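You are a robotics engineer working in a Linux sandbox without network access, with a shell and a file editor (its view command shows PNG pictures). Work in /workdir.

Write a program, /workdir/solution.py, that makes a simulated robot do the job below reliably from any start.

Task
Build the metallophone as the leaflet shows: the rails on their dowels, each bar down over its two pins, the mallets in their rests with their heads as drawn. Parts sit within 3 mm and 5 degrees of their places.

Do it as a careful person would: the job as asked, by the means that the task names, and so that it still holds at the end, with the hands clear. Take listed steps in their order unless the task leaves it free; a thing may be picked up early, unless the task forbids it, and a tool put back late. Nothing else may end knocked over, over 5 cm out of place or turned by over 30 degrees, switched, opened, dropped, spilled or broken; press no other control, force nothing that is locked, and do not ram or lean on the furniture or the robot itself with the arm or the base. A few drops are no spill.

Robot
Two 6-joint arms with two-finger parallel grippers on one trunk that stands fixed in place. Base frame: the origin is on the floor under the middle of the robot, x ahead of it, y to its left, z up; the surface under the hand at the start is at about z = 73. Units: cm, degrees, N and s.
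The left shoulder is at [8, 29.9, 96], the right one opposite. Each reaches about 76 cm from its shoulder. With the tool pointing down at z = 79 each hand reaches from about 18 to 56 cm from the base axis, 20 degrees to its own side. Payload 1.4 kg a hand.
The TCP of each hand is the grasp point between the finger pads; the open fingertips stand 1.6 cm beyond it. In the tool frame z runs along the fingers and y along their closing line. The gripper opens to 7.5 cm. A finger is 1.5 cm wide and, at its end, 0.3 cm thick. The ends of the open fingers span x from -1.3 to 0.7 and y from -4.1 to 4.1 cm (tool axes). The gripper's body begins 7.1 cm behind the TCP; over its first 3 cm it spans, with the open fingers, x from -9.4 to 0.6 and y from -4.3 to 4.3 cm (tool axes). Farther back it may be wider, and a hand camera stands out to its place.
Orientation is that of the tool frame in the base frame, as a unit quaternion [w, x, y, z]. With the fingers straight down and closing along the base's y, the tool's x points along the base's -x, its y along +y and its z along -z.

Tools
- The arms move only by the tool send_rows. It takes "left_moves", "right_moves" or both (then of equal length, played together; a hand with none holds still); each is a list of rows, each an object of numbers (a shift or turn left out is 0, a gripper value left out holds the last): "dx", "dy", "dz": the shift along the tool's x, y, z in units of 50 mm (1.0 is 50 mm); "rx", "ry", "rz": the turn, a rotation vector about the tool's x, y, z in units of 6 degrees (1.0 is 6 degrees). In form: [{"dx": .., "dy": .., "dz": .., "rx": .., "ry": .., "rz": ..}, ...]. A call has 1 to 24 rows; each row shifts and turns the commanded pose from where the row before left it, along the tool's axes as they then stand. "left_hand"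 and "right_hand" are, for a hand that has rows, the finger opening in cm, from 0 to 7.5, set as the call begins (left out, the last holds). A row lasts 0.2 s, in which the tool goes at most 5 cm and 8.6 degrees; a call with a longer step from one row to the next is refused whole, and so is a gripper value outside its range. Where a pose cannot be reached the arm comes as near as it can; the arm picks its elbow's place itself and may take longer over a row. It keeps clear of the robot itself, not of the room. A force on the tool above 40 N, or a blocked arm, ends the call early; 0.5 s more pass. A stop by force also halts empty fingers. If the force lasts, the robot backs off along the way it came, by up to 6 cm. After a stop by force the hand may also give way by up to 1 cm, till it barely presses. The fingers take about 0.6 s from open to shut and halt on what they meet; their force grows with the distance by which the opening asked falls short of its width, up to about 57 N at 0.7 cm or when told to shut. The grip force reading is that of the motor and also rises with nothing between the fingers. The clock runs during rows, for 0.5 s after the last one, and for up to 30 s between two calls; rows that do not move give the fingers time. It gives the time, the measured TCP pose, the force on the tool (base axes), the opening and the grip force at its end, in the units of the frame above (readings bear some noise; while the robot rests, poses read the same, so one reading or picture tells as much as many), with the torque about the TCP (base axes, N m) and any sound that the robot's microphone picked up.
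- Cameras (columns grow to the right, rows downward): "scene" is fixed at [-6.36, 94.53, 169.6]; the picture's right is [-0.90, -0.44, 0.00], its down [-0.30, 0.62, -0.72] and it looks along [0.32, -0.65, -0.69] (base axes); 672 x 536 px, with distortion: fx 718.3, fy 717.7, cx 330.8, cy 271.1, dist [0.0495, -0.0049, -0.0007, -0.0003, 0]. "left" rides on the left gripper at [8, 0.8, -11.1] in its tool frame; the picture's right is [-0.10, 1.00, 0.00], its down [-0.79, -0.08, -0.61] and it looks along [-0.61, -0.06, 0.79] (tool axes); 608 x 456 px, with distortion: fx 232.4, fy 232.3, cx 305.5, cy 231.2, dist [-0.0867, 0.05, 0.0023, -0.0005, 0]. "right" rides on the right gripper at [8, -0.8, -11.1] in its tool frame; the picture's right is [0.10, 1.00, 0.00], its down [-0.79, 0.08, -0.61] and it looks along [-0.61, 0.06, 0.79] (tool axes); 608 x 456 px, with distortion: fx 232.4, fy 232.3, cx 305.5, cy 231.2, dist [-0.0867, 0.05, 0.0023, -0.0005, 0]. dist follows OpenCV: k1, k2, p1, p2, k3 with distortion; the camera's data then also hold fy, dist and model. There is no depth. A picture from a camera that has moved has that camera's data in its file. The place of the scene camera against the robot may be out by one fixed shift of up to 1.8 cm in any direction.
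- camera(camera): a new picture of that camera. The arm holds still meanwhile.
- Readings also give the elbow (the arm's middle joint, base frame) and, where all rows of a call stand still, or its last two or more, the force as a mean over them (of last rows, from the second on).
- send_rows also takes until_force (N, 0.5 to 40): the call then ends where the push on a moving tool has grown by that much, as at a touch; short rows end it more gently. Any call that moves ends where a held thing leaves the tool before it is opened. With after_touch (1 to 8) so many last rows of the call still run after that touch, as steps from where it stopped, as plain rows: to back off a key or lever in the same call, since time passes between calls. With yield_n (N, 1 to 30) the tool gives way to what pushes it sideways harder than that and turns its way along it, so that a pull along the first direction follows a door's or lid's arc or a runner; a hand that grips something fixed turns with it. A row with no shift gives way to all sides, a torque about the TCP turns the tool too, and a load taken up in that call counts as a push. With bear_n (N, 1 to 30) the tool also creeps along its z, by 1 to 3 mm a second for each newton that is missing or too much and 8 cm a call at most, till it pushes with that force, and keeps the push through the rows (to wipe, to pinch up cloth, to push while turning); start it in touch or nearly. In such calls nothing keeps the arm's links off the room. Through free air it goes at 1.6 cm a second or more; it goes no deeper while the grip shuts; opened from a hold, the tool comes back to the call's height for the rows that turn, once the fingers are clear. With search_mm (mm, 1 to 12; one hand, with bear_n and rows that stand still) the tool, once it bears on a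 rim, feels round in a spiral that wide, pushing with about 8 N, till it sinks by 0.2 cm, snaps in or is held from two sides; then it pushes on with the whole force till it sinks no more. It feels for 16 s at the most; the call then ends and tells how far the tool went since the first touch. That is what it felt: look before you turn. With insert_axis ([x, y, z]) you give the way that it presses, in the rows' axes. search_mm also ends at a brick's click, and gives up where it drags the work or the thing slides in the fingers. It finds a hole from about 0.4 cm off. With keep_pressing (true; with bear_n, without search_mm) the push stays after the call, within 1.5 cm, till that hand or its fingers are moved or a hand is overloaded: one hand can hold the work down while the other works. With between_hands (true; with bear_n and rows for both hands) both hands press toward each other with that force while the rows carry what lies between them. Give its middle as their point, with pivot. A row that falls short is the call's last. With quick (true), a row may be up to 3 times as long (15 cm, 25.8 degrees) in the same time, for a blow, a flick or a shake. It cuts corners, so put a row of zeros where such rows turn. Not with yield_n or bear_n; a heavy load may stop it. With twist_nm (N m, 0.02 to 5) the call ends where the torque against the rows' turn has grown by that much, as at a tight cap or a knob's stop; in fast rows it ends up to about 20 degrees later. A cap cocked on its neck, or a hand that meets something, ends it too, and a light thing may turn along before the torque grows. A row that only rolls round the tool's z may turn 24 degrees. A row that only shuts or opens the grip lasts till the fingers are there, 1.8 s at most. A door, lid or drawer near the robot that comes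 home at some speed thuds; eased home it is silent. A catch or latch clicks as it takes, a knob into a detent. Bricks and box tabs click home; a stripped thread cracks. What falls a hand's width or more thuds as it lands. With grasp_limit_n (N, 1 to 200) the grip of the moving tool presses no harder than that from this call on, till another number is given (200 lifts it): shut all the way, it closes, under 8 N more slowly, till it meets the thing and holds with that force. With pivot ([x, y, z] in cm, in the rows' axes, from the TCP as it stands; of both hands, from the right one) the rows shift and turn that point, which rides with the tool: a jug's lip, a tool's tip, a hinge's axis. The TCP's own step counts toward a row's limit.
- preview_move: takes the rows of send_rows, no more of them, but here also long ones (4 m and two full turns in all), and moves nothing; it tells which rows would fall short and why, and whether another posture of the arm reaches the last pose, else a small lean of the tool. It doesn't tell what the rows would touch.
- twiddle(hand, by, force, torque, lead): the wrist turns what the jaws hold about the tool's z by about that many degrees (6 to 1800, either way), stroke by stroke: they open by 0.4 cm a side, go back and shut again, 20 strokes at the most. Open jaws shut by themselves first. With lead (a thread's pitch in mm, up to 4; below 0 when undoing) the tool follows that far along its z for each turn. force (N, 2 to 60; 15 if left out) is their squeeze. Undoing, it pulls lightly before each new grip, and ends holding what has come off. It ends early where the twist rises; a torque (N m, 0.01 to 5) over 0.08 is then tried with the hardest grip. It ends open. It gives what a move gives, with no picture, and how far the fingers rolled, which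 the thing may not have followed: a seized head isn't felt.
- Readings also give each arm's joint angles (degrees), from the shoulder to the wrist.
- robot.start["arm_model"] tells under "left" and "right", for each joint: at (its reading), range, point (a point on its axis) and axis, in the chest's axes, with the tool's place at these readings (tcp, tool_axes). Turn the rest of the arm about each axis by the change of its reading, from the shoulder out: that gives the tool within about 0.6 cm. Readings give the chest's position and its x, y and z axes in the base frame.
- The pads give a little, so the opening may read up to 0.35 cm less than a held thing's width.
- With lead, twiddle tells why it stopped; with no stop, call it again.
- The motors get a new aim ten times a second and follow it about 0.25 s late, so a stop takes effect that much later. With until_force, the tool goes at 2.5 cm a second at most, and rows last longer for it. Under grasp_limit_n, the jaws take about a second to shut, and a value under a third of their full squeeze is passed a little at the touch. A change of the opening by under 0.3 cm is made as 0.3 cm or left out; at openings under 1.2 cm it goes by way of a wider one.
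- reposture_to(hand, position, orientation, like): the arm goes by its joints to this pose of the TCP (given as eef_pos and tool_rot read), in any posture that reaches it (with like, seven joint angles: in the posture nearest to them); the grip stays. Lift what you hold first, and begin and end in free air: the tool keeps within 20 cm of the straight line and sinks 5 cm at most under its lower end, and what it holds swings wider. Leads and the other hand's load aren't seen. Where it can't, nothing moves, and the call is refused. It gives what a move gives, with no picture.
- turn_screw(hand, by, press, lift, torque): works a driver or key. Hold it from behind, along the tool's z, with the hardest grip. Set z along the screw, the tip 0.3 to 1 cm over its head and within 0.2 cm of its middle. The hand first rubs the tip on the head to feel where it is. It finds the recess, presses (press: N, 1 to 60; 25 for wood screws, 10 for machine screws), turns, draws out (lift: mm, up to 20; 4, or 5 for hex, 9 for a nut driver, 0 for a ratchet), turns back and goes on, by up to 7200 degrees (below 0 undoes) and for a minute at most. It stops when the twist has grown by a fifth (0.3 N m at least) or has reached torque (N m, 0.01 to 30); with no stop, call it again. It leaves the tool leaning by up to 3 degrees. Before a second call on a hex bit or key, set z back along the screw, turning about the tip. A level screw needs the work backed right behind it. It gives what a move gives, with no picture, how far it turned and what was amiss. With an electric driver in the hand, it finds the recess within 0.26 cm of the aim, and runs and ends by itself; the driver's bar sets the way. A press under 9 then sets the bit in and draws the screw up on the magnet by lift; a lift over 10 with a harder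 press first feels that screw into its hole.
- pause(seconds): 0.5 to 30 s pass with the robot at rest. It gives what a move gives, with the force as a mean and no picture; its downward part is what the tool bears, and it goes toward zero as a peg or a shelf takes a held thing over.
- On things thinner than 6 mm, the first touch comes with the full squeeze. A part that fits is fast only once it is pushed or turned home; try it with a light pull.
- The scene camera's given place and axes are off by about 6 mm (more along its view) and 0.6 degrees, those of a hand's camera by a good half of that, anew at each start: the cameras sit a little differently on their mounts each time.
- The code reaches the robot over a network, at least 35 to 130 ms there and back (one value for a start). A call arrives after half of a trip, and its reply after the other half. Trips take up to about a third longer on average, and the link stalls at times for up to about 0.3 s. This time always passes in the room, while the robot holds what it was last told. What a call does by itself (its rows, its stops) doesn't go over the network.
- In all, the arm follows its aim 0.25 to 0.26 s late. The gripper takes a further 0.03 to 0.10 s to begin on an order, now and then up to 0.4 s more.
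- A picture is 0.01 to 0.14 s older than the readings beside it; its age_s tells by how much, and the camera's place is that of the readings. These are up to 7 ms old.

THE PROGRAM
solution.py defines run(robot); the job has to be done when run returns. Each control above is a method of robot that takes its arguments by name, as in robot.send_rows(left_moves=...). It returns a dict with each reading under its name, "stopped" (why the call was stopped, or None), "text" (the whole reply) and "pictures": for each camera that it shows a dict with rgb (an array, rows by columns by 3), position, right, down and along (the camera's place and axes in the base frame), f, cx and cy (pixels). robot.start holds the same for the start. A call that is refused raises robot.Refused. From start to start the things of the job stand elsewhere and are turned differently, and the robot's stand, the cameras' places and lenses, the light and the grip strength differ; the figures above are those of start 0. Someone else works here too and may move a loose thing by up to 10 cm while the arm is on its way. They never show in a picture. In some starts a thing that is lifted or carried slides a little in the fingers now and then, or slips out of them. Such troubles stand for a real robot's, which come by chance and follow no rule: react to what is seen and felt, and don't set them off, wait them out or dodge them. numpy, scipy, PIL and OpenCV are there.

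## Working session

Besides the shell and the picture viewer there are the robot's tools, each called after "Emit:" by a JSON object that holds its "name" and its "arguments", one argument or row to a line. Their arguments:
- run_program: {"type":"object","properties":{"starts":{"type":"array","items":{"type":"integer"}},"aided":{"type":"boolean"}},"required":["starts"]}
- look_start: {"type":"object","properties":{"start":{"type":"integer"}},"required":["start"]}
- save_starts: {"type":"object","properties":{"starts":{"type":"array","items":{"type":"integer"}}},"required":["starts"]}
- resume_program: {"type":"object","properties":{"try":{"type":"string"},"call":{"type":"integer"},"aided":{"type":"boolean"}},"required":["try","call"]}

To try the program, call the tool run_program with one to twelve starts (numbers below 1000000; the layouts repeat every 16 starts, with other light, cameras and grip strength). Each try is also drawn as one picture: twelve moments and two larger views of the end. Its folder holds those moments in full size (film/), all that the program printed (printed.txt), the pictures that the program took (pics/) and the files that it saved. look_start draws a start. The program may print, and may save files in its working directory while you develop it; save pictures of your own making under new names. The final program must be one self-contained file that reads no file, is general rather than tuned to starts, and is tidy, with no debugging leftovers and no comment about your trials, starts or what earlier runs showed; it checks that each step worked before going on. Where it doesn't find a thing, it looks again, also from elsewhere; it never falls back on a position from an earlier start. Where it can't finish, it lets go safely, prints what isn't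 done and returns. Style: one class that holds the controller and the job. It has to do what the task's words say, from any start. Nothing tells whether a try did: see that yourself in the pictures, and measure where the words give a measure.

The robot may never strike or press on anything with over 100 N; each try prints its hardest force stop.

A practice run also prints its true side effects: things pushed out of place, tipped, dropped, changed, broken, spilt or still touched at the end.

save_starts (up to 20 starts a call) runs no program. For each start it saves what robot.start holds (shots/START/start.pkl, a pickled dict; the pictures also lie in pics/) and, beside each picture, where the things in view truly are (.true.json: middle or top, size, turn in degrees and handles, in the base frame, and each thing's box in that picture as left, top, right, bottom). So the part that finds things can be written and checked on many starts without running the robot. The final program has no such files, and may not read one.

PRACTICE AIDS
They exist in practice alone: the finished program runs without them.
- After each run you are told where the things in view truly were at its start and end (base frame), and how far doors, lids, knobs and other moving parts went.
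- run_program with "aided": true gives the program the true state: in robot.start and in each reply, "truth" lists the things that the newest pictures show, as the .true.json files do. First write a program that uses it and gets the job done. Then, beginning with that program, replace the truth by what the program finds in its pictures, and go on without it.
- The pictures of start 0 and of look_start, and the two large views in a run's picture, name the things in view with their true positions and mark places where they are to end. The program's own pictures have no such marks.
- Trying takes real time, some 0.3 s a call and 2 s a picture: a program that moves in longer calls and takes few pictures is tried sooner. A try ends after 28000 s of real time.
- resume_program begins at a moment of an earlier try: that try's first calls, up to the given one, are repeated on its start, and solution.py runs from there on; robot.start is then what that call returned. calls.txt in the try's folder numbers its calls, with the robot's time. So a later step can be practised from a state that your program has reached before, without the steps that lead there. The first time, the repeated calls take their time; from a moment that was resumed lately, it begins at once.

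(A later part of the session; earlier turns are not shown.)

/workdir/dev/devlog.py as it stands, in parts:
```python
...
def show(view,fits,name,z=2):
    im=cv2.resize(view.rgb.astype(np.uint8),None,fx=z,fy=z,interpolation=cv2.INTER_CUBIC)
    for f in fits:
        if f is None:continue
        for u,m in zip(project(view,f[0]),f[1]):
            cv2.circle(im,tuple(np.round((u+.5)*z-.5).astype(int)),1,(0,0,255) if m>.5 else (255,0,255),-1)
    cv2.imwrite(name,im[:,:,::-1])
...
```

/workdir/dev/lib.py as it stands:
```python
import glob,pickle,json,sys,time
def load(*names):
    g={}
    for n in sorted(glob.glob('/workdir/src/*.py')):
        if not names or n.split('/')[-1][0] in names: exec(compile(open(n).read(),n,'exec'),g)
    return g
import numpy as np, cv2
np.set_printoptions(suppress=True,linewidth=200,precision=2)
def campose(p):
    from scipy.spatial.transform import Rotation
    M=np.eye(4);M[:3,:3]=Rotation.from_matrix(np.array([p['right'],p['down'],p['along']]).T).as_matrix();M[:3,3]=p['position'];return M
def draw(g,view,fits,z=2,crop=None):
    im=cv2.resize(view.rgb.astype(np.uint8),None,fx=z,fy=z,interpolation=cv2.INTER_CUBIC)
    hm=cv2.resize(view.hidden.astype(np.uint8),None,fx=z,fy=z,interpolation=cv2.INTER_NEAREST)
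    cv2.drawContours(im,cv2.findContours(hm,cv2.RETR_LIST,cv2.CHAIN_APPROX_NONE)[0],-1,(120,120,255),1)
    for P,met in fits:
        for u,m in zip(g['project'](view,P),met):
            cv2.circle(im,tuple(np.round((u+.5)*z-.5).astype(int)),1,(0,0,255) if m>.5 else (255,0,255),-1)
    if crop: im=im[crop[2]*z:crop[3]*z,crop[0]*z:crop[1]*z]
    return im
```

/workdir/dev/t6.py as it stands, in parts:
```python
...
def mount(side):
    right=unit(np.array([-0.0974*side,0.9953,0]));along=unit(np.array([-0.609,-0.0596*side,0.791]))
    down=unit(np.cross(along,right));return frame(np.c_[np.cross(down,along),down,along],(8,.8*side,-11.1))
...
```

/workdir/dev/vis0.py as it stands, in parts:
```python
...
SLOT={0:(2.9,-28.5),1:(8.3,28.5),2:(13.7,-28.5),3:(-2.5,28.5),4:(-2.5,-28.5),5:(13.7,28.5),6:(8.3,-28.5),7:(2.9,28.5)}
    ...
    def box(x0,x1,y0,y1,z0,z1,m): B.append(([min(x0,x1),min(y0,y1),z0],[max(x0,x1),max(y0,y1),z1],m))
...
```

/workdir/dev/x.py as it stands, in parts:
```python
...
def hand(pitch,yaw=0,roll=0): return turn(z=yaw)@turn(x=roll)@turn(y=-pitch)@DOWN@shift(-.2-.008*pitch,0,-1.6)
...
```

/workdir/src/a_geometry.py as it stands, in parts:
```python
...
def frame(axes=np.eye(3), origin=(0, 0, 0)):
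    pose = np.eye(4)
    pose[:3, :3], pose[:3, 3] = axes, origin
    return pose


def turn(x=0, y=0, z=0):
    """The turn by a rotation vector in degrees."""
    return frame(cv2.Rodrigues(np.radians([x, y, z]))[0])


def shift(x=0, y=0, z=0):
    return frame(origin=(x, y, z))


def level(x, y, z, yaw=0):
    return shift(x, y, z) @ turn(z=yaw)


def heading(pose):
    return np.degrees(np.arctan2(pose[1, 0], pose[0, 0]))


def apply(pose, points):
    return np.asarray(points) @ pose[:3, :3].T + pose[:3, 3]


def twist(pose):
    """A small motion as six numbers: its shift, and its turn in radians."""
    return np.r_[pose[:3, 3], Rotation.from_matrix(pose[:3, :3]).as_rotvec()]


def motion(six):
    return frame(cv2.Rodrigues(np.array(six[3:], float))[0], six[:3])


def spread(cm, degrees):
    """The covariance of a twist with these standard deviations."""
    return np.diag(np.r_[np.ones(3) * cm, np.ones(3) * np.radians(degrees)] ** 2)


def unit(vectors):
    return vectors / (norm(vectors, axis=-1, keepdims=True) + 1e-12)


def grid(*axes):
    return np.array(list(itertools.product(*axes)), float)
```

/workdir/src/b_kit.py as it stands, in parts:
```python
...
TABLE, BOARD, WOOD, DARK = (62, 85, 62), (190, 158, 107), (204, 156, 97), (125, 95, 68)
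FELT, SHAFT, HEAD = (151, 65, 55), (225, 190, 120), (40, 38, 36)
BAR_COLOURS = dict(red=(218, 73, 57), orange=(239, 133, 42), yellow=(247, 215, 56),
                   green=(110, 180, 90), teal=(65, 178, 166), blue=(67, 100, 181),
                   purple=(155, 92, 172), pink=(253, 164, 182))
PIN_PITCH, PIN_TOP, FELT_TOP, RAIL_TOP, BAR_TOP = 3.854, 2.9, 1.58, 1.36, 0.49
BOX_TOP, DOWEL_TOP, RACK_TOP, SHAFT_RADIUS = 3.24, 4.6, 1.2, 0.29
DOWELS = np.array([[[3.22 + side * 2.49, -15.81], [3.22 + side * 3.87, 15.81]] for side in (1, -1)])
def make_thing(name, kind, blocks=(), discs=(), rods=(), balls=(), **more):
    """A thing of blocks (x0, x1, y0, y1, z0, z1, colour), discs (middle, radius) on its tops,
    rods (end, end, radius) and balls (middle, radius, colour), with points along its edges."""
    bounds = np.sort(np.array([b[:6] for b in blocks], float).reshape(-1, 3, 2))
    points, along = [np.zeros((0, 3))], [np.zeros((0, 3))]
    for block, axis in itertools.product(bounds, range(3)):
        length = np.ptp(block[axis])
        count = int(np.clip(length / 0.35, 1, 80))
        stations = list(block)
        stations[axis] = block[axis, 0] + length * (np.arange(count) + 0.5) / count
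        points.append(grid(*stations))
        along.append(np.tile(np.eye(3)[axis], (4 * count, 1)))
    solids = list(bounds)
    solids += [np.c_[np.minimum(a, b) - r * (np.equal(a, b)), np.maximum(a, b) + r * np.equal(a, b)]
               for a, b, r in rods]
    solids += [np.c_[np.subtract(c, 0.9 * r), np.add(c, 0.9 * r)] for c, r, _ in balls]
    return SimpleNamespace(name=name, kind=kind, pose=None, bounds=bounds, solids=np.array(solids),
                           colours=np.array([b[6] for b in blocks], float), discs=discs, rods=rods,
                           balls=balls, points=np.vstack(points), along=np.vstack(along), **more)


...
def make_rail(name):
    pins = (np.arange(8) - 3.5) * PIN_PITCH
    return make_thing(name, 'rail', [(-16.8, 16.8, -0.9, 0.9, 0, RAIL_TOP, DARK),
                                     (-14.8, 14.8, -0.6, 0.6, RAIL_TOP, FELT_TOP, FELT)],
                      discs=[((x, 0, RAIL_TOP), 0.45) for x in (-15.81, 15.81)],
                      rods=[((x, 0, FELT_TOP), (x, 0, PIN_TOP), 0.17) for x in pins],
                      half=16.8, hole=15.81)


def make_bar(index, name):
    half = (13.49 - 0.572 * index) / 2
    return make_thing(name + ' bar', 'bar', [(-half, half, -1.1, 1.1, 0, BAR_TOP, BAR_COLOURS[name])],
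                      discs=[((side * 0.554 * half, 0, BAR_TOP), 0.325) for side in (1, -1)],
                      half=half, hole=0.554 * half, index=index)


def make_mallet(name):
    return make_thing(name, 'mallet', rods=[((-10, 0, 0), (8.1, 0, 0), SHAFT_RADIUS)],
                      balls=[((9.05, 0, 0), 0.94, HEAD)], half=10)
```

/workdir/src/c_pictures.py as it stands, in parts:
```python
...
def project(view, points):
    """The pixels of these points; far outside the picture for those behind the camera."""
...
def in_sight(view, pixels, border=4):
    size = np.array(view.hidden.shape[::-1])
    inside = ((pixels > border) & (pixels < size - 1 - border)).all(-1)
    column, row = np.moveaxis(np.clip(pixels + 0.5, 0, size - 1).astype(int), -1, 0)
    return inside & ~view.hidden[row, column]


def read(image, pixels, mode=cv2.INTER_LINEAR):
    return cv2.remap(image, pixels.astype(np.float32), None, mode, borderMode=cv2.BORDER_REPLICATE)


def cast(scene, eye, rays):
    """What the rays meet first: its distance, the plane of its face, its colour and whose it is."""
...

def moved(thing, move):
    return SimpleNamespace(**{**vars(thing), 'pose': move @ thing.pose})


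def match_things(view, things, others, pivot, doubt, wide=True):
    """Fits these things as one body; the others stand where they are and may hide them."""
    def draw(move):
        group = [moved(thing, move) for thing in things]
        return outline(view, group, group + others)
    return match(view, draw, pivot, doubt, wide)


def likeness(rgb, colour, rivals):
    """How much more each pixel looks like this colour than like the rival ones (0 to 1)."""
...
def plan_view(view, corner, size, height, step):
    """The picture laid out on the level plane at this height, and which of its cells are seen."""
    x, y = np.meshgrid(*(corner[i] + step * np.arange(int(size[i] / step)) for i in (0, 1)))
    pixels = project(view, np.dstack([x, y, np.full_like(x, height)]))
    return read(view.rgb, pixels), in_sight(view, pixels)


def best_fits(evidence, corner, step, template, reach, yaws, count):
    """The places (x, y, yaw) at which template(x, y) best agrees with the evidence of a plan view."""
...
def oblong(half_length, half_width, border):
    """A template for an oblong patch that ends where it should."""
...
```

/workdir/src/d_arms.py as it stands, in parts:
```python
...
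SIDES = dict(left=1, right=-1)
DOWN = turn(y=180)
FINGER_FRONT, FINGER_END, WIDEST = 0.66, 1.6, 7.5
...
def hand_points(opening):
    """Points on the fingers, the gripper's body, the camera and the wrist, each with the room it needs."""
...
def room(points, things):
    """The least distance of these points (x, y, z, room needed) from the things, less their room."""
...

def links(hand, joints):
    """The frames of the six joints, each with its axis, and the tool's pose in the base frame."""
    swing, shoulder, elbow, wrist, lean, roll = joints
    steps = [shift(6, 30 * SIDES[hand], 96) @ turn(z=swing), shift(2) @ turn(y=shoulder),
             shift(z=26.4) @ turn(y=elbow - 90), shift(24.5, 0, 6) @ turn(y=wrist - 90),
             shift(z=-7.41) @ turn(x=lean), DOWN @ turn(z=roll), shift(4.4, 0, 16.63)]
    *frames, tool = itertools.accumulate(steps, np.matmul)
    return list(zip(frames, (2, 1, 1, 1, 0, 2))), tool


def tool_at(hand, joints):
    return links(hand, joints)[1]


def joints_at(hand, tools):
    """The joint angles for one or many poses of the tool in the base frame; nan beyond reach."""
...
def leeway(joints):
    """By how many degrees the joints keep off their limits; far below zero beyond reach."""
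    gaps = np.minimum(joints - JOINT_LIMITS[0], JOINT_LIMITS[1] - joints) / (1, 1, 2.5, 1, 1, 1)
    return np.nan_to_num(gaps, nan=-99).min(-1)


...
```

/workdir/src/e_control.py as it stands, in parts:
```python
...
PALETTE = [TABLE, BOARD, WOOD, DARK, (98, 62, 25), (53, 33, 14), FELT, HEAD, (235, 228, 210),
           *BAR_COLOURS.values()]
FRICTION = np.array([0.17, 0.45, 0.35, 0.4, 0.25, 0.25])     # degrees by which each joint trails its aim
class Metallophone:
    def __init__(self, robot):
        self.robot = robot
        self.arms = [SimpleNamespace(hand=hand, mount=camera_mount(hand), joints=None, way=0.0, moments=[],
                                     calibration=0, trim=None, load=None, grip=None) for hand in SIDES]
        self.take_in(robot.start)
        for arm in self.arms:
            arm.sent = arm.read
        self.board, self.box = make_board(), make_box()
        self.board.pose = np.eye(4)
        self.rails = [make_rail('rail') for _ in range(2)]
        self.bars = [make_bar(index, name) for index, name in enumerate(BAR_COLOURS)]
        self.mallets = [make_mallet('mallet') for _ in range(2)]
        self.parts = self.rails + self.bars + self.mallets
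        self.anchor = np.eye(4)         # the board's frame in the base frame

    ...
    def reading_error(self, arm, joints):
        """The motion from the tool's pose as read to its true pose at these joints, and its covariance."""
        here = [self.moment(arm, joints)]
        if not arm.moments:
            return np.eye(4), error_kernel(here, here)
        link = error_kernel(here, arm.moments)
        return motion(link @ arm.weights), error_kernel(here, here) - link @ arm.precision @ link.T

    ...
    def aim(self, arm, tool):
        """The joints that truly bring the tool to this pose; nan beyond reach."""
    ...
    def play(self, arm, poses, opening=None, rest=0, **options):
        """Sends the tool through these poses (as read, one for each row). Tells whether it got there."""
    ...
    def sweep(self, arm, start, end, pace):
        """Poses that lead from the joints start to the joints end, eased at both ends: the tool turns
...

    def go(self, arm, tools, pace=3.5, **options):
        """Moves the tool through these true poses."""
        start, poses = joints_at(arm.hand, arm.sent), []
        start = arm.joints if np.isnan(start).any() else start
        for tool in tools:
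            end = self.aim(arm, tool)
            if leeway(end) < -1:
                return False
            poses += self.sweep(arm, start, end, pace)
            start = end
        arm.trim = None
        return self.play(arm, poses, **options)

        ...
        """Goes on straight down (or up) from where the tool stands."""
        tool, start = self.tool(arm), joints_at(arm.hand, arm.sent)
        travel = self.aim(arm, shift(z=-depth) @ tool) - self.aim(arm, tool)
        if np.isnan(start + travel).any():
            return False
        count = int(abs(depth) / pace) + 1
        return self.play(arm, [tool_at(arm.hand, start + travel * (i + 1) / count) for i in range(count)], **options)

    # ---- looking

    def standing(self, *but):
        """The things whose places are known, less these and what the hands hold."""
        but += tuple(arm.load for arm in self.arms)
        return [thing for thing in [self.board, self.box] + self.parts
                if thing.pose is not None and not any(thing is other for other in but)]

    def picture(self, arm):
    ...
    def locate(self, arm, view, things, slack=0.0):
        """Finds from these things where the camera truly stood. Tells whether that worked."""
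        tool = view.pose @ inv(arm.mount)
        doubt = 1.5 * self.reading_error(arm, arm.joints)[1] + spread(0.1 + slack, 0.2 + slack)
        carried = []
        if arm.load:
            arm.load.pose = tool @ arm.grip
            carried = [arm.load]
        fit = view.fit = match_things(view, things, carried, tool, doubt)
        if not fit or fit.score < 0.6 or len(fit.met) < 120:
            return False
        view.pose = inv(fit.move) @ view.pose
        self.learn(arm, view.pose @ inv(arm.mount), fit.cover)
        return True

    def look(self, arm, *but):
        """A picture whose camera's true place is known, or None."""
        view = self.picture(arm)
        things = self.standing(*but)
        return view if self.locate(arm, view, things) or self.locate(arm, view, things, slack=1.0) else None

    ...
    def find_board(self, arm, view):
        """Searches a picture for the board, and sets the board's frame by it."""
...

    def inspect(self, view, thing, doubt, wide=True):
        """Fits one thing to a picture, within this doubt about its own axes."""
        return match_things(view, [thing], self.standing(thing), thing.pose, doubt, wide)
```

```bash
cd /workdir; python - <<'E'
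s=open('src/b_kit.py').read()
s=s.replace("BOX_TOP, DOWEL_TOP, RACK_TOP, SHAFT_RADIUS = 3.24, 4.6, 1.2, 0.29","BOX_TOP, RAIL_SEAT, DOWEL_TOP, RACK_TOP, SHAFT_RADIUS = 3.24, 3.37, 4.6, 1.2, 0.29")
s=s.replace("half=16.8, hole=15.81)","half=16.8, bearing=15.81, travel=DOWEL_TOP - RAIL_SEAT, width=PIN_PITCH + 0.34,\n                      patch=(14.8, 0.6, FELT_TOP, FELT))")
s=s.replace("half=half, hole=0.554 * half, index=index)","half=half, bearing=0.554 * half, travel=PIN_TOP - FELT_TOP, width=2.2,\n                      patch=(half, 1.1, BAR_TOP, BAR_COLOURS[name]))")
s=s.replace("HEAD)], half=10)","HEAD)], half=10, bearing=6, travel=0.7,\n                      width=2 * SHAFT_RADIUS)")
s=s.replace("balls=balls, points","balls=balls, seated=False, points")
s+='''def ground(points, things):
    """The height of the highest face of these things, or of the table, under each point."""
    height = np.full(len(points), -0.9)
    for thing in things:
        if len(thing.bounds) and thing.pose[2, 2] > 0.8:
            local = apply(inv(thing.pose), np.c_[points[:, :2], np.full(len(points), thing.pose[2, 3])])
            over = (np.abs(local[:, None, :2] - thing.bounds[:, :2].mean(2))
                    < np.ptp(thing.bounds[:, :2], axis=2) / 2).all(2)
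            local[:, 2] = np.where(over, thing.bounds[:, 2, 1], -99).max(1)
            height = np.maximum(height, apply(thing.pose, local)[:, 2])
    return height


def lying(part, x, y, yaw, things):
    """The pose in which a part comes to rest on these things, with its middle over (x, y)."""
    stations = np.linspace(0.1 - part.half, part.half - 0.1, int(7 * part.half))
    mallet = part.kind == 'mallet'
    points = apply(level(x, y, 0, yaw), grid(stations, [0] if mallet else [-0.6, 0, 0.6], [0]))
    needed = ground(points, things).reshape(len(stations), -1).max(1)
    if mallet:
        needed += np.sqrt(np.maximum(0.94 ** 2 - (stations - 9.05) ** 2, SHAFT_RADIUS ** 2))
    slopes = np.linspace(-0.6, 0.6, 241)
    middles = (needed - slopes[:, None] * stations).max(1)
    best = (middles + slopes * 3 * mallet + 0.05 * np.abs(slopes)).argmin()
    return level(x, y, middles[best], yaw) @ turn(y=-np.degrees(np.arctan(slopes[best])))


def bearings(part, pose):
    """The two points at which a part is borne in its place: its holes, or where it meets the rests."""
    return apply(pose, [(part.bearing, 0, 0), (-part.bearing, 0, 0)])


def spanning(start, end):
    """The level pose midway between two points, with its x toward the second."""
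    return level(*(start + end) / 2, np.degrees(np.arctan2(end[1] - start[1], end[0] - start[0])))


'''
open('src/b_kit.py','w').write(s)

s=open('src/d_arms.py').read()
s=s.replace('''def links(hand''','''def beyond_board(points):
    """How far these points dip into the space around the board where other things may stand."""
    x, y, z = points[:, :3].T
    return max(0, (np.minimum(2 * (x - 18), 27) - z).max(), (np.minimum(2 * (np.abs(y) - 41), 7) - z).max())


def load_points(part):
    """Points all over a part, in its own frame, each with the room it needs."""
    return np.vstack([grid(*[np.linspace(a, b, int((b - a) / 0.9) + 2) for a, b in solid], [0])
                      for solid in part.solids])


def placed(pose, points):
    return np.c_[apply(pose, points[:, :3]), points[:, 3]]


def fingertips_down(pitch):
    """The tool with the lowest corner of its fingertips at the origin, leaning about its closing line."""
    return shift(z=0.48 * np.sin(np.radians(abs(pitch)))) @ turn(y=-pitch) @ DOWN @ shift(-0.18, 0, -FINGER_END)


def ways_to_grasp(part):
    """Each way has the tool's pose in the part's frame as the fingers close and once they hold it
    (a bar turns flat against the pads), whether the tips feel for the ground, and a cost."""
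    ways = []

    def add(tool, held, cost, flush=False):
        ways.append(SimpleNamespace(tool=tool, held=held, flush=flush,
                                    cost=cost + 0.03 * abs(pitch - 10) + 1.5 * (pitch < 0)))

    for pitch, flip in itertools.product(range(-30, 55, 5), (0, 180)):
        tips = fingertips_down(pitch)
        if part.kind == 'rail':
            for pins in range(-2, 3):
                tool = level(pins * PIN_PITCH, 0, FELT_TOP + 0.15, flip + 90) @ tips
                add(tool, tool, 0.6 * pins ** 2)
        elif part.kind == 'mallet':
            for along, roll, depth in itertools.product((2, 0, 4, -2), range(-30, 31, 10), (0.6, 0.3)):
                tool = level(along, 0, 0, flip) @ turn(x=roll) @ shift(z=-depth) @ tips
                add(tool, tool, 0.3 * abs(along - 2) + 0.04 * abs(roll) + 1.5 * (depth < 0.5))
        else:
            for along in (0, -1, 1, -2.2, 2.2, -3.5, 3.5):
                middle = level(along, 0, BAR_TOP / 2, flip)
                tool = middle @ shift(z=-BAR_TOP / 2) @ tips
                add(tool, tool, 0.8 * abs(along) + 1, flush=True)
                for roll in range(-21, 22, 3) if along == 0 else [0]:
                    lower = shift(z=-BAR_TOP / 2 - 0.25 - 0.7 * np.tan(np.radians(abs(roll)))) @ tips
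                    add(middle @ turn(x=roll) @ lower, middle @ lower, 0.8 * abs(along) + 0.15 * abs(roll))
    return ways


def links(hand''')
open('src/d_arms.py','w').write(s)

s=open('src/e_control.py').read()
a=s.index("    def go(self");b=s.index("    # ---- looking")
s=s[:a]+'''    def asked(self, arm):
        """The joints that the arm was last told to take."""
        joints = joints_at(arm.hand, arm.sent)
        return arm.joints if np.isnan(joints).any() else joints

    def go(self, arm, tools, pace=3.5, **options):
        """Moves the tool through these true poses. Tells whether it got there."""
        joints = [self.asked(arm)] + [self.aim(arm, tool) for tool in tools]
        if (leeway(np.array(joints[1:])) < -1).any():
            return False
        arm.arrivals = 0
        return self.play(arm, [pose for a, b in zip(joints, joints[1:]) for pose in self.sweep(arm, a, b, pace)],
                         **options)

    def come_down(self, arm, tool, **options):
        """Comes down to this true pose from above. Each joint arrives from a known side, so that its
        friction and play can be allowed for; what is still amiss is made up for the next time."""
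        end = self.aim(arm, tool)
        travel = end - self.aim(arm, shift(z=1) @ tool)
        if np.isnan(travel).any() or leeway(end) < -1:
            return False
        if not arm.arrivals:
            arm.sides = np.where(travel > -0.03, 1, -1)
        lead = arm.sides * np.maximum(arm.sides * travel + FRICTION, 2 * FRICTION + 0.4)
        poses = [tool_at(arm.hand, end + arm.sides * FRICTION - share * lead) for share in (1, 1, 0.65, 0.3, 0.1, 0)]
        if not self.play(arm, poses, rest=1, **options):
            return False
        arm.arrivals += 1
        amiss = twist(inv(tool_at(arm.hand, end)) @ arm.read)
        if norm(amiss[:3]) < 1.5:
            arm.sent = arm.sent @ motion(max(0.85 / arm.arrivals, 0.35) * amiss)
        return True

    def sink(self, arm, depth, pace=0.25, circling=0.0, **options):
        """Goes on straight down (or up) from where the tool stands, in small circles if asked."""
        tool, start = self.tool(arm), self.asked(arm)
        travel = self.aim(arm, shift(z=-depth) @ tool) - self.aim(arm, tool)
        if np.isnan(travel).any():
            return False
        count = 20 if circling else int(abs(depth) / pace) + 1
        poses = []
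        for row in range(1, count + 1):
            radius = circling * min(1, row / 3, (count - row) / 5)
            poses.append(shift(radius * np.cos(row * np.pi / 4), radius * np.sin(row * np.pi / 4))
                         @ tool_at(arm.hand, start + travel * row / count))
        return self.play(arm, poses, rest=1, **options)

    def within_reach(self, arm, tool):
        """This pose, leant about the TCP and drawn in as far as the arm needs to hold it with ease."""
        outward = unit(np.r_[(tool[:3, 3] - apply(inv(self.anchor), (6, 30 * SIDES[arm.hand], 96)))[:2], 0])
        for step in range(16):
            lean = turn(*2 * step * np.cross(outward, (0, 0, 1)))
            eased = frame((lean @ tool)[:3, :3], tool[:3, 3] - 0.15 * step * outward)
            if leeway(self.aim(arm, eased)) > 2:
                return eased
        return tool

    def bulk(self, arm):
        """Points on the hand and on what it holds, in the tool's frame."""
        points = hand_points(arm.opening)
        return np.vstack([points, placed(arm.grip, load_points(arm.load))]) if arm.load else points

    def travel(self, arm, tool, opening=None):
        """Goes up, across and down to this pose, no higher than it takes to clear what is in the way."""
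        for other in self.arms:
            if other is not arm:
                self.park(other)
        start, bulk, things = self.tool(arm), self.bulk(arm), self.standing()
        for height in np.arange(3 if arm.load else 9, 18, 1.5):
            ends = [self.within_reach(arm, shift(z=max(0, height - placed(pose, bulk)[:, 2].min())) @ pose)
                    for pose in (start, tool)]
            joints = [self.aim(arm, pose) for pose in ends]
            if np.isnan(joints).any():
                return False
            back = inv(self.anchor)
            error = self.reading_error(arm, np.mean(joints, axis=0))[0]
            if all(room(placed(back @ pose @ error, bulk), things) > 1.0 for pose in self.sweep(arm, *joints, 3)):
                break
        arm.parked = False
        if opening is not None and start[2, 3] < ends[0][2, 3] - 1:
            if not self.go(arm, ends[:1]):
                return False
            ends = ends[1:]
        return self.go(arm, ends + [tool], pace=2.5 if arm.load else 4, opening=opening, rest=1)

    def park(self, arm):
        """Takes the hand up and out of the way."""
        if not arm.parked:
            tool = self.tool(arm)
            away = inv(self.anchor) @ shift(24, 38 * SIDES[arm.hand], 98) @ turn(y=-10) @ DOWN
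            self.go(arm, [self.within_reach(arm, shift(z=max(0, 14 - tool[2, 3])) @ tool), away], pace=4)
            arm.parked = True

'''+s[b:]
s=s.replace("calibration=0, trim=None, load=None, grip=None) for hand in SIDES]","calibration=0, arrivals=0, parked=True, load=None, grip=None)\n                     for hand in SIDES]")
s=s.replace('''        if not fit or fit.score < 0.6 or len(fit.met) < 120:
            return False
''','''        if not fit or fit.met.sum() < 80:
            return False
        fixed = fit.met[fit.edges.owner < 2]
        if fit.score < 0.6 and (fixed.sum() < 80 or fixed.mean() < 0.58):
            return False
''')
a=s.index("    def inspect(")
s=s[:a]+'''    def survey(self):
        """Finds the board, and on it as many of the parts as the first pictures show."""
        self.box.pose = shift(5.8)
        for x, y, pitch in ((26, 18, 20), (30, 14, 5), (22, 30, 30), (34, 25, 25)):
            for arm in self.arms:
                joints = joints_at(arm.hand, shift(x, y * SIDES[arm.hand], 103) @ turn(y=-pitch) @ DOWN)
                self.play(arm, self.sweep(arm, self.asked(arm), joints, 4), opening=WIDEST, rest=1)
                arm.parked = False
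            if any(self.find_board(arm, self.picture(arm)) for arm in self.arms):
                break
        else:
            return False
        for arm in self.arms:
            for x, y in ((-9, 13), (2, 24)):
                view = self.look_at(np.array([x, y * SIDES[arm.hand], 1]), arm, pitch=0)
                for part in self.parts if view else ():
                    if part.pose is None:
                        self.spot(view, part)
        return True

    def look_at(self, point, arm=None, pitch=10, yaw=0, distance=27):
        """A picture of this point from above, by the arm that gets there most easily; or None."""
        choices = []
        for arm, lean, swing in itertools.product([arm] if arm else self.arms, range(0, 61, 10), (0, -25, 25, -50, 50)):
            facing = turn(z=yaw + swing) @ turn(y=-lean) @ DOWN
            tool = shift(*point) @ facing @ shift(*distance * unit(np.array([0.3, 0, -1])) - arm.mount[:3, 3])
            joints = joints_at(arm.hand, self.anchor @ tool)
            if leeway(joints) > 3 and tool[2, 3] > 9 and not beyond_board(placed(tool, hand_points(WIDEST))):
                choices.append((abs(lean - pitch) + 0.6 * abs(swing) + 0.2 * abs(joints[0]), arm, tool))
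        for _, arm, tool in sorted(choices, key=lambda choice: choice[0])[:2]:
            if self.travel(arm, self.within_reach(arm, tool), WIDEST):
                return self.look(arm)

    # ---- finding the parts

    def balanced(self, view):
        """The picture in the colours that the kit has in white light, going by the bare wood."""
        if not hasattr(view, 'gain'):
            points = grid(np.arange(-16, 17, 1.0), np.arange(-38, 39, 1.0), [0])
            points = points[in_sight(view, project(view, points))]
            colours = cast(self.standing(), view.pose[:3, 3], unit(points - view.pose[:3, 3]))[2]
            bare = (colours == BOARD).all(1) | (colours == WOOD).all(1)
            view.gain = 1 if bare.sum() < 20 else np.median(
                colours[bare] / (read(view.rgb, project(view, points[bare])[None])[0] + 1), axis=0)
        return SimpleNamespace(**{**vars(view), 'rgb': view.rgb * np.float32(view.gain)})

    def inspect(self, view, part, pose, doubt, wide=True):
        """Fits a part to a picture near this pose, within the doubt about its own axes. Gives the fit,
        with the pose found, if both the edges and the colour are there; else None."""
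        others = self.standing(part)
        fit = match_things(view, [moved(part, None, pose)], others, pose, doubt, wide)
        if not fit:
            return None
        fit.pose = fit.move @ pose
        if part.kind == 'mallet':
            points, colour = grid(np.linspace(8.7, 9.4, 4), np.linspace(-0.35, 0.35, 4), [0]), HEAD
        else:
            length, width, height, colour = part.patch
            points = grid(np.linspace(0.4 - length, length - 0.4, 30), (-0.6 * width, 0.6 * width), [height])
        points = apply(fit.pose, points)
        pixels, rays = project(view, points), points - view.pose[:3, 3]
        shown = in_sight(view, pixels) & (cast(others, view.pose[:3, 3], unit(rays))[0] > norm(rays, axis=1) - 0.5)
        fit.shown = shown.mean()
        fit.colour = likeness(read(self.balanced(view).rgb, pixels[None]), colour, PALETTE)[0, shown].sum() / max(shown.sum(), 1)
        view.checks = getattr(view, 'checks', []) + [(part, fit)]
        if fit.score > 0.5 and (fit.colour > 0.4 or not shown.any()):
            return fit

    def candidates(self, view, part, height):
        """Places (x, y, yaw) in the plane at this height where a picture may show the part."""
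        corner, step = (-32, -54), 0.3
        rgb, seen = plan_view(self.balanced(view), corner, (62, 108), height, step)
        if part.kind != 'mallet':
            length, width, _, colour = part.patch
            evidence = seen * likeness(rgb, colour, PALETTE)
            found = best_fits(evidence, corner, step, oblong(length, width, 0.8), length + 2, np.arange(0, 180, 3), 3)
            return [place for score, *place in found if score > 0.3]
        places, yaws = [], np.arange(360)
        heads = best_fits(seen * likeness(rgb, HEAD, PALETTE), corner, step, oblong(0.8, 0.8, 0.8), 3, yaws[:1], 4)
        for score, x, y, _ in heads:
            if score > 0.2:
                strips = np.array([apply(level(x, y, height, yaw), grid(np.arange(-18.5, -1.5, 0.5), (-0.6, 0, 0.6), [0]))
                                   for yaw in yaws])
                grey = read(np.log(view.rgb.sum(2) + 30), project(view, strips)).reshape(len(yaws), -1, 3)
                ridge = np.clip(2 * grey[..., 1] - grey[..., 0] - grey[..., 2], -0.2, 0.4).mean(1)
                yaw = yaws[ridge.argmax()]
                places.append((*apply(level(x, y, 0, yaw), (-9.05, 0, 0))[:2], yaw))
        return places

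    def spot(self, view, part):
        """Searches a picture for a part, and notes its pose. Tells whether it is there."""
        eye, others = view.pose[:3, 3], self.standing(part)
        top = 0 if part.kind == 'mallet' else part.patch[2]
        twins = [other for other in others if other.name == part.name]
        for height in (1.4, 5):
            fits = []
            for x, y, yaw in self.candidates(view, part, height):
                ray = np.array([x, y, height]) - eye
                for _ in range(3):
                    pose = lying(part, x, y, yaw, others)
                    x, y, _ = eye + ray * (pose[2, 3] + top - eye[2]) / ray[2]
                sight = np.r_[unit(ray) @ pose[:3, :3], 0, 0, 0]
                doubt = spread(np.array([0.6, 0.3, 0.1]), np.array([3, 3, 2.5])) + 0.5 * np.outer(sight, sight)
                fit = self.inspect(view, part, pose, doubt)
                if fit and fit.score > 0.58 and fit.shown > 0.5 and not any(
                        norm(fit.pose[:2, 3] - twin.pose[:2, 3]) < 1.5 for twin in twins):
                    fits.append(fit)
            if fits:
                part.pose = self.settled(part, max(fits, key=lambda fit: fit.score + fit.colour).pose, view, 0.6)
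                return True
        return False

    def settled(self, part, pose, view, allowance):
        """A pose found in a picture, set down on what is under it if that is as near as may be."""
        rest = lying(part, *pose[:2, 3], heading(pose), self.standing(part))
        if np.abs(bearings(part, pose) - bearings(part, rest))[:, 2].max() > allowance + 0.01 * part.half or (
                part.kind != 'mallet' and pose[:3, 2] @ rest[:3, 2] < np.cos(np.radians(7))):
            return pose
        fit = self.inspect(view, part, rest, spread(np.array([0.4, 0.4, 0.01]), np.array([0.05, 0.05, 1.5])))
        return fit.pose if fit else pose

    def find(self, part, near):
        """Looks for a part, first around this point, then all over the board and beside it."""
        part.pose = None
        spots = grid((-10, 7), (-30, -10, 10, 30), [1])
        spots = list(spots[np.argsort(norm(spots[:, :2] - near[:2], axis=1))])
        looks = [(near, 10, 0), (near, 25, 40), (near, 25, -40)] + [(spot, 10, 0) for spot in spots]
        looks += [(spot * (2, 1.4, 1), 20, 0) for spot in spots]
        for point, pitch, yaw in looks:
            view = self.look_at(np.r_[point[:2], 1], pitch=pitch, yaw=yaw)
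            if view and self.spot(view, part):
                return True
        return False

'''
open('src/e_control.py','w').write(s)
s=open('src/c_pictures.py').read()
s=s.replace('''def moved(thing, move):
    return SimpleNamespace(**{**vars(thing), 'pose': move @ thing.pose})
''','''def posed(thing, pose):
    """A copy of a thing or a view at another pose."""
    return SimpleNamespace(**{**vars(thing), 'pose': pose})
''').replace("[moved(thing, move) for thing in things]","[posed(thing, move @ thing.pose) for thing in things]")
open('src/c_pictures.py','w').write(s)
s=open('src/e_control.py').read()
s=s.replace("moved(part, None, pose)","posed(part, pose)")
open('src/e_control.py','w').write(s)
E
cat > dev/t9.py <<'E'
from lib import *
g=load();globals().update(g)
import vis0
class R:
    def __init__(s,st):s.start=st
    def camera(s,camera):return s.start
for n in map(int,sys.argv[1:]):
    st=pickle.load(open(f'/workdir/shots/{n}/start.pkl','rb'));s=Metallophone(R(st));s.box.pose=shift(5.8);t=time.time()
    for arm in s.arms[::-1]:
        v=s.picture(arm)
        ok=s.find_board(arm,v) if not s.arms[1].moments else s.locate(arm,v,s.standing(),1.)
        out=[]
        for p in s.parts:
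            p.pose=None
        for p in s.parts:
            if ok and s.spot(v,p):
                f=v.checks[-1][1]
                exp=[(-7.8,0,0),(-13,0,0)] if p.kind=='rail' else [(-11.1,28,1.6),(-11.1,-28,1.6)] if p.kind=='mallet' else [(*vis0.SLOT[[b.name for b in s.bars].index(p.name)],1.2)]
                out.append('%s %.2f/%.2f/%.2f'%(p.name[:3],min(norm(p.pose[:3,3]-e) for e in exp),f.score,f.colour))
            else:out.append('-'+p.name[:3])
        print(n,arm.hand[0],ok,'%.0fs'%(time.time()-t),' '.join(out))
E
cd dev; python t9.py 0 2 5 7 9 13 15
```

```text
0 r True 7s rai 0.03/0.84/0.87 rai 0.01/0.82/0.76 red 0.06/0.86/1.00 ora 0.12/0.86/1.00 -yel gre 0.08/0.84/1.00 tea 0.06/0.86/1.00 blu 0.15/0.77/1.00 -pur pin 0.06/0.86/1.00 -mal -mal
0 l True 14s rai 0.05/0.82/0.95 rai 0.04/0.81/0.85 red 0.09/0.86/1.00 ora 0.07/0.85/0.96 yel 0.18/0.86/1.00 gre 0.04/0.86/0.99 tea 0.08/0.86/1.00 blu 0.06/0.86/0.92 pur 0.13/0.86/1.00 pin 0.05/0.85/0.99 mal 0.20/0.83/0.85 -mal
2 r True 7s rai 0.03/0.82/0.87 rai 0.04/0.82/0.71 -red -ora -yel gre 0.16/0.84/1.00 -tea -blu -pur pin 0.15/0.85/0.95 mal 0.23/0.81/0.96 mal 0.32/0.82/0.80
2 l True 13s -rai -rai -red -ora -yel -gre -tea -blu -pur -pin -mal -mal
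5 r True 6s rai 0.04/0.85/0.95 rai 0.04/0.83/0.94 red 0.06/0.86/0.97 ora 0.09/0.86/0.92 -yel gre 0.10/0.85/1.00 tea 0.06/0.86/1.00 blu 0.14/0.86/1.00 pur 2.61/0.67/0.75 pin 0.10/0.86/0.98 mal 0.23/0.84/0.87 mal 13.80/0.62/0.65
5 l True 13s -rai -rai -red -ora -yel gre 0.12/0.85/1.00 -tea -blu -pur pin 0.06/0.86/0.99 mal 0.23/0.85/0.91 mal 38.25/0.59/0.37
7 r True 6s rai 0.03/0.85/0.75 rai 0.04/0.86/0.90 red 0.07/0.86/0.95 ora 0.06/0.86/1.00 yel 0.56/0.83/0.88 gre 0.05/0.85/1.00 tea 0.05/0.86/1.00 blu 0.06/0.86/1.00 pur 0.07/0.86/1.00 pin 0.06/0.86/1.00 -mal -mal
7 l True 13s rai 0.27/0.69/0.61 rai 0.43/0.69/0.52 red 3.03/0.75/1.00 ora 0.05/0.85/0.97 yel 0.09/0.77/0.99 gre 0.05/0.85/1.00 -tea -blu pur 0.10/0.85/1.00 pin 0.07/0.85/1.00 mal 0.97/0.62/0.01 mal 18.48/0.65/0.58
9 r True 6s rai 0.01/0.85/0.81 rai 0.03/0.86/0.75 red 0.04/0.86/0.97 ora 0.06/0.85/0.96 yel 0.07/0.83/0.76 gre 0.05/0.86/1.00 tea 0.05/0.86/1.00 blu 0.08/0.86/1.00 pur 0.06/0.86/1.00 pin 0.03/0.86/0.86 mal 13.55/0.61/0.75 -mal
9 l True 12s rai 0.03/0.85/0.48 rai 2.18/0.82/0.43 -red -ora yel 3.26/0.70/0.71 gre 0.03/0.85/1.00 -tea -blu -pur pin 0.19/0.85/0.53 mal 0.19/0.86/0.79 mal 38.40/0.67/0.91
13 r True 6s rai 0.01/0.81/0.88 rai 0.03/0.77/0.83 red 0.12/0.86/0.99 ora 0.17/0.85/1.00 -yel gre 0.14/0.85/1.00 tea 0.07/0.86/1.00 blu 0.16/0.80/1.00 -pur pin 0.12/0.86/0.99 mal 13.81/0.47/0.98 -mal
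13 l True 13s rai 0.04/0.84/0.87 rai 0.05/0.83/0.85 red 0.08/0.86/0.95 ora 26.46/0.74/0.73 yel 0.10/0.86/0.53 gre 0.07/0.86/1.00 tea 0.07/0.86/1.00 -blu pur 0.16/0.85/1.00 -pin mal 0.19/0.83/0.90 mal 38.16/0.64/0.40
15 r True 7s rai 0.03/0.84/0.82 rai 12.05/0.58/0.49 red 0.01/0.85/0.98 ora 0.01/0.85/1.00 yel 0.02/0.83/1.00 gre 2.58/0.83/1.00 tea 0.04/0.86/1.00 blu 0.03/0.86/1.00 pur 0.03/0.86/1.00 pin 0.01/0.84/1.00 mal 50.32/0.65/0.70 -mal
15 l True 12s rai 0.45/0.67/0.53 rai 1.04/0.73/0.45 red 8.43/0.65/0.56 ora 0.03/0.85/0.99 yel 0.07/0.85/1.00 gre 0.01/0.85/0.95 -tea blu 0.07/0.86/1.00 pur 0.05/0.85/1.00 pin 0.01/0.85/1.00 mal 59.15/0.68/1.00 -mal
```

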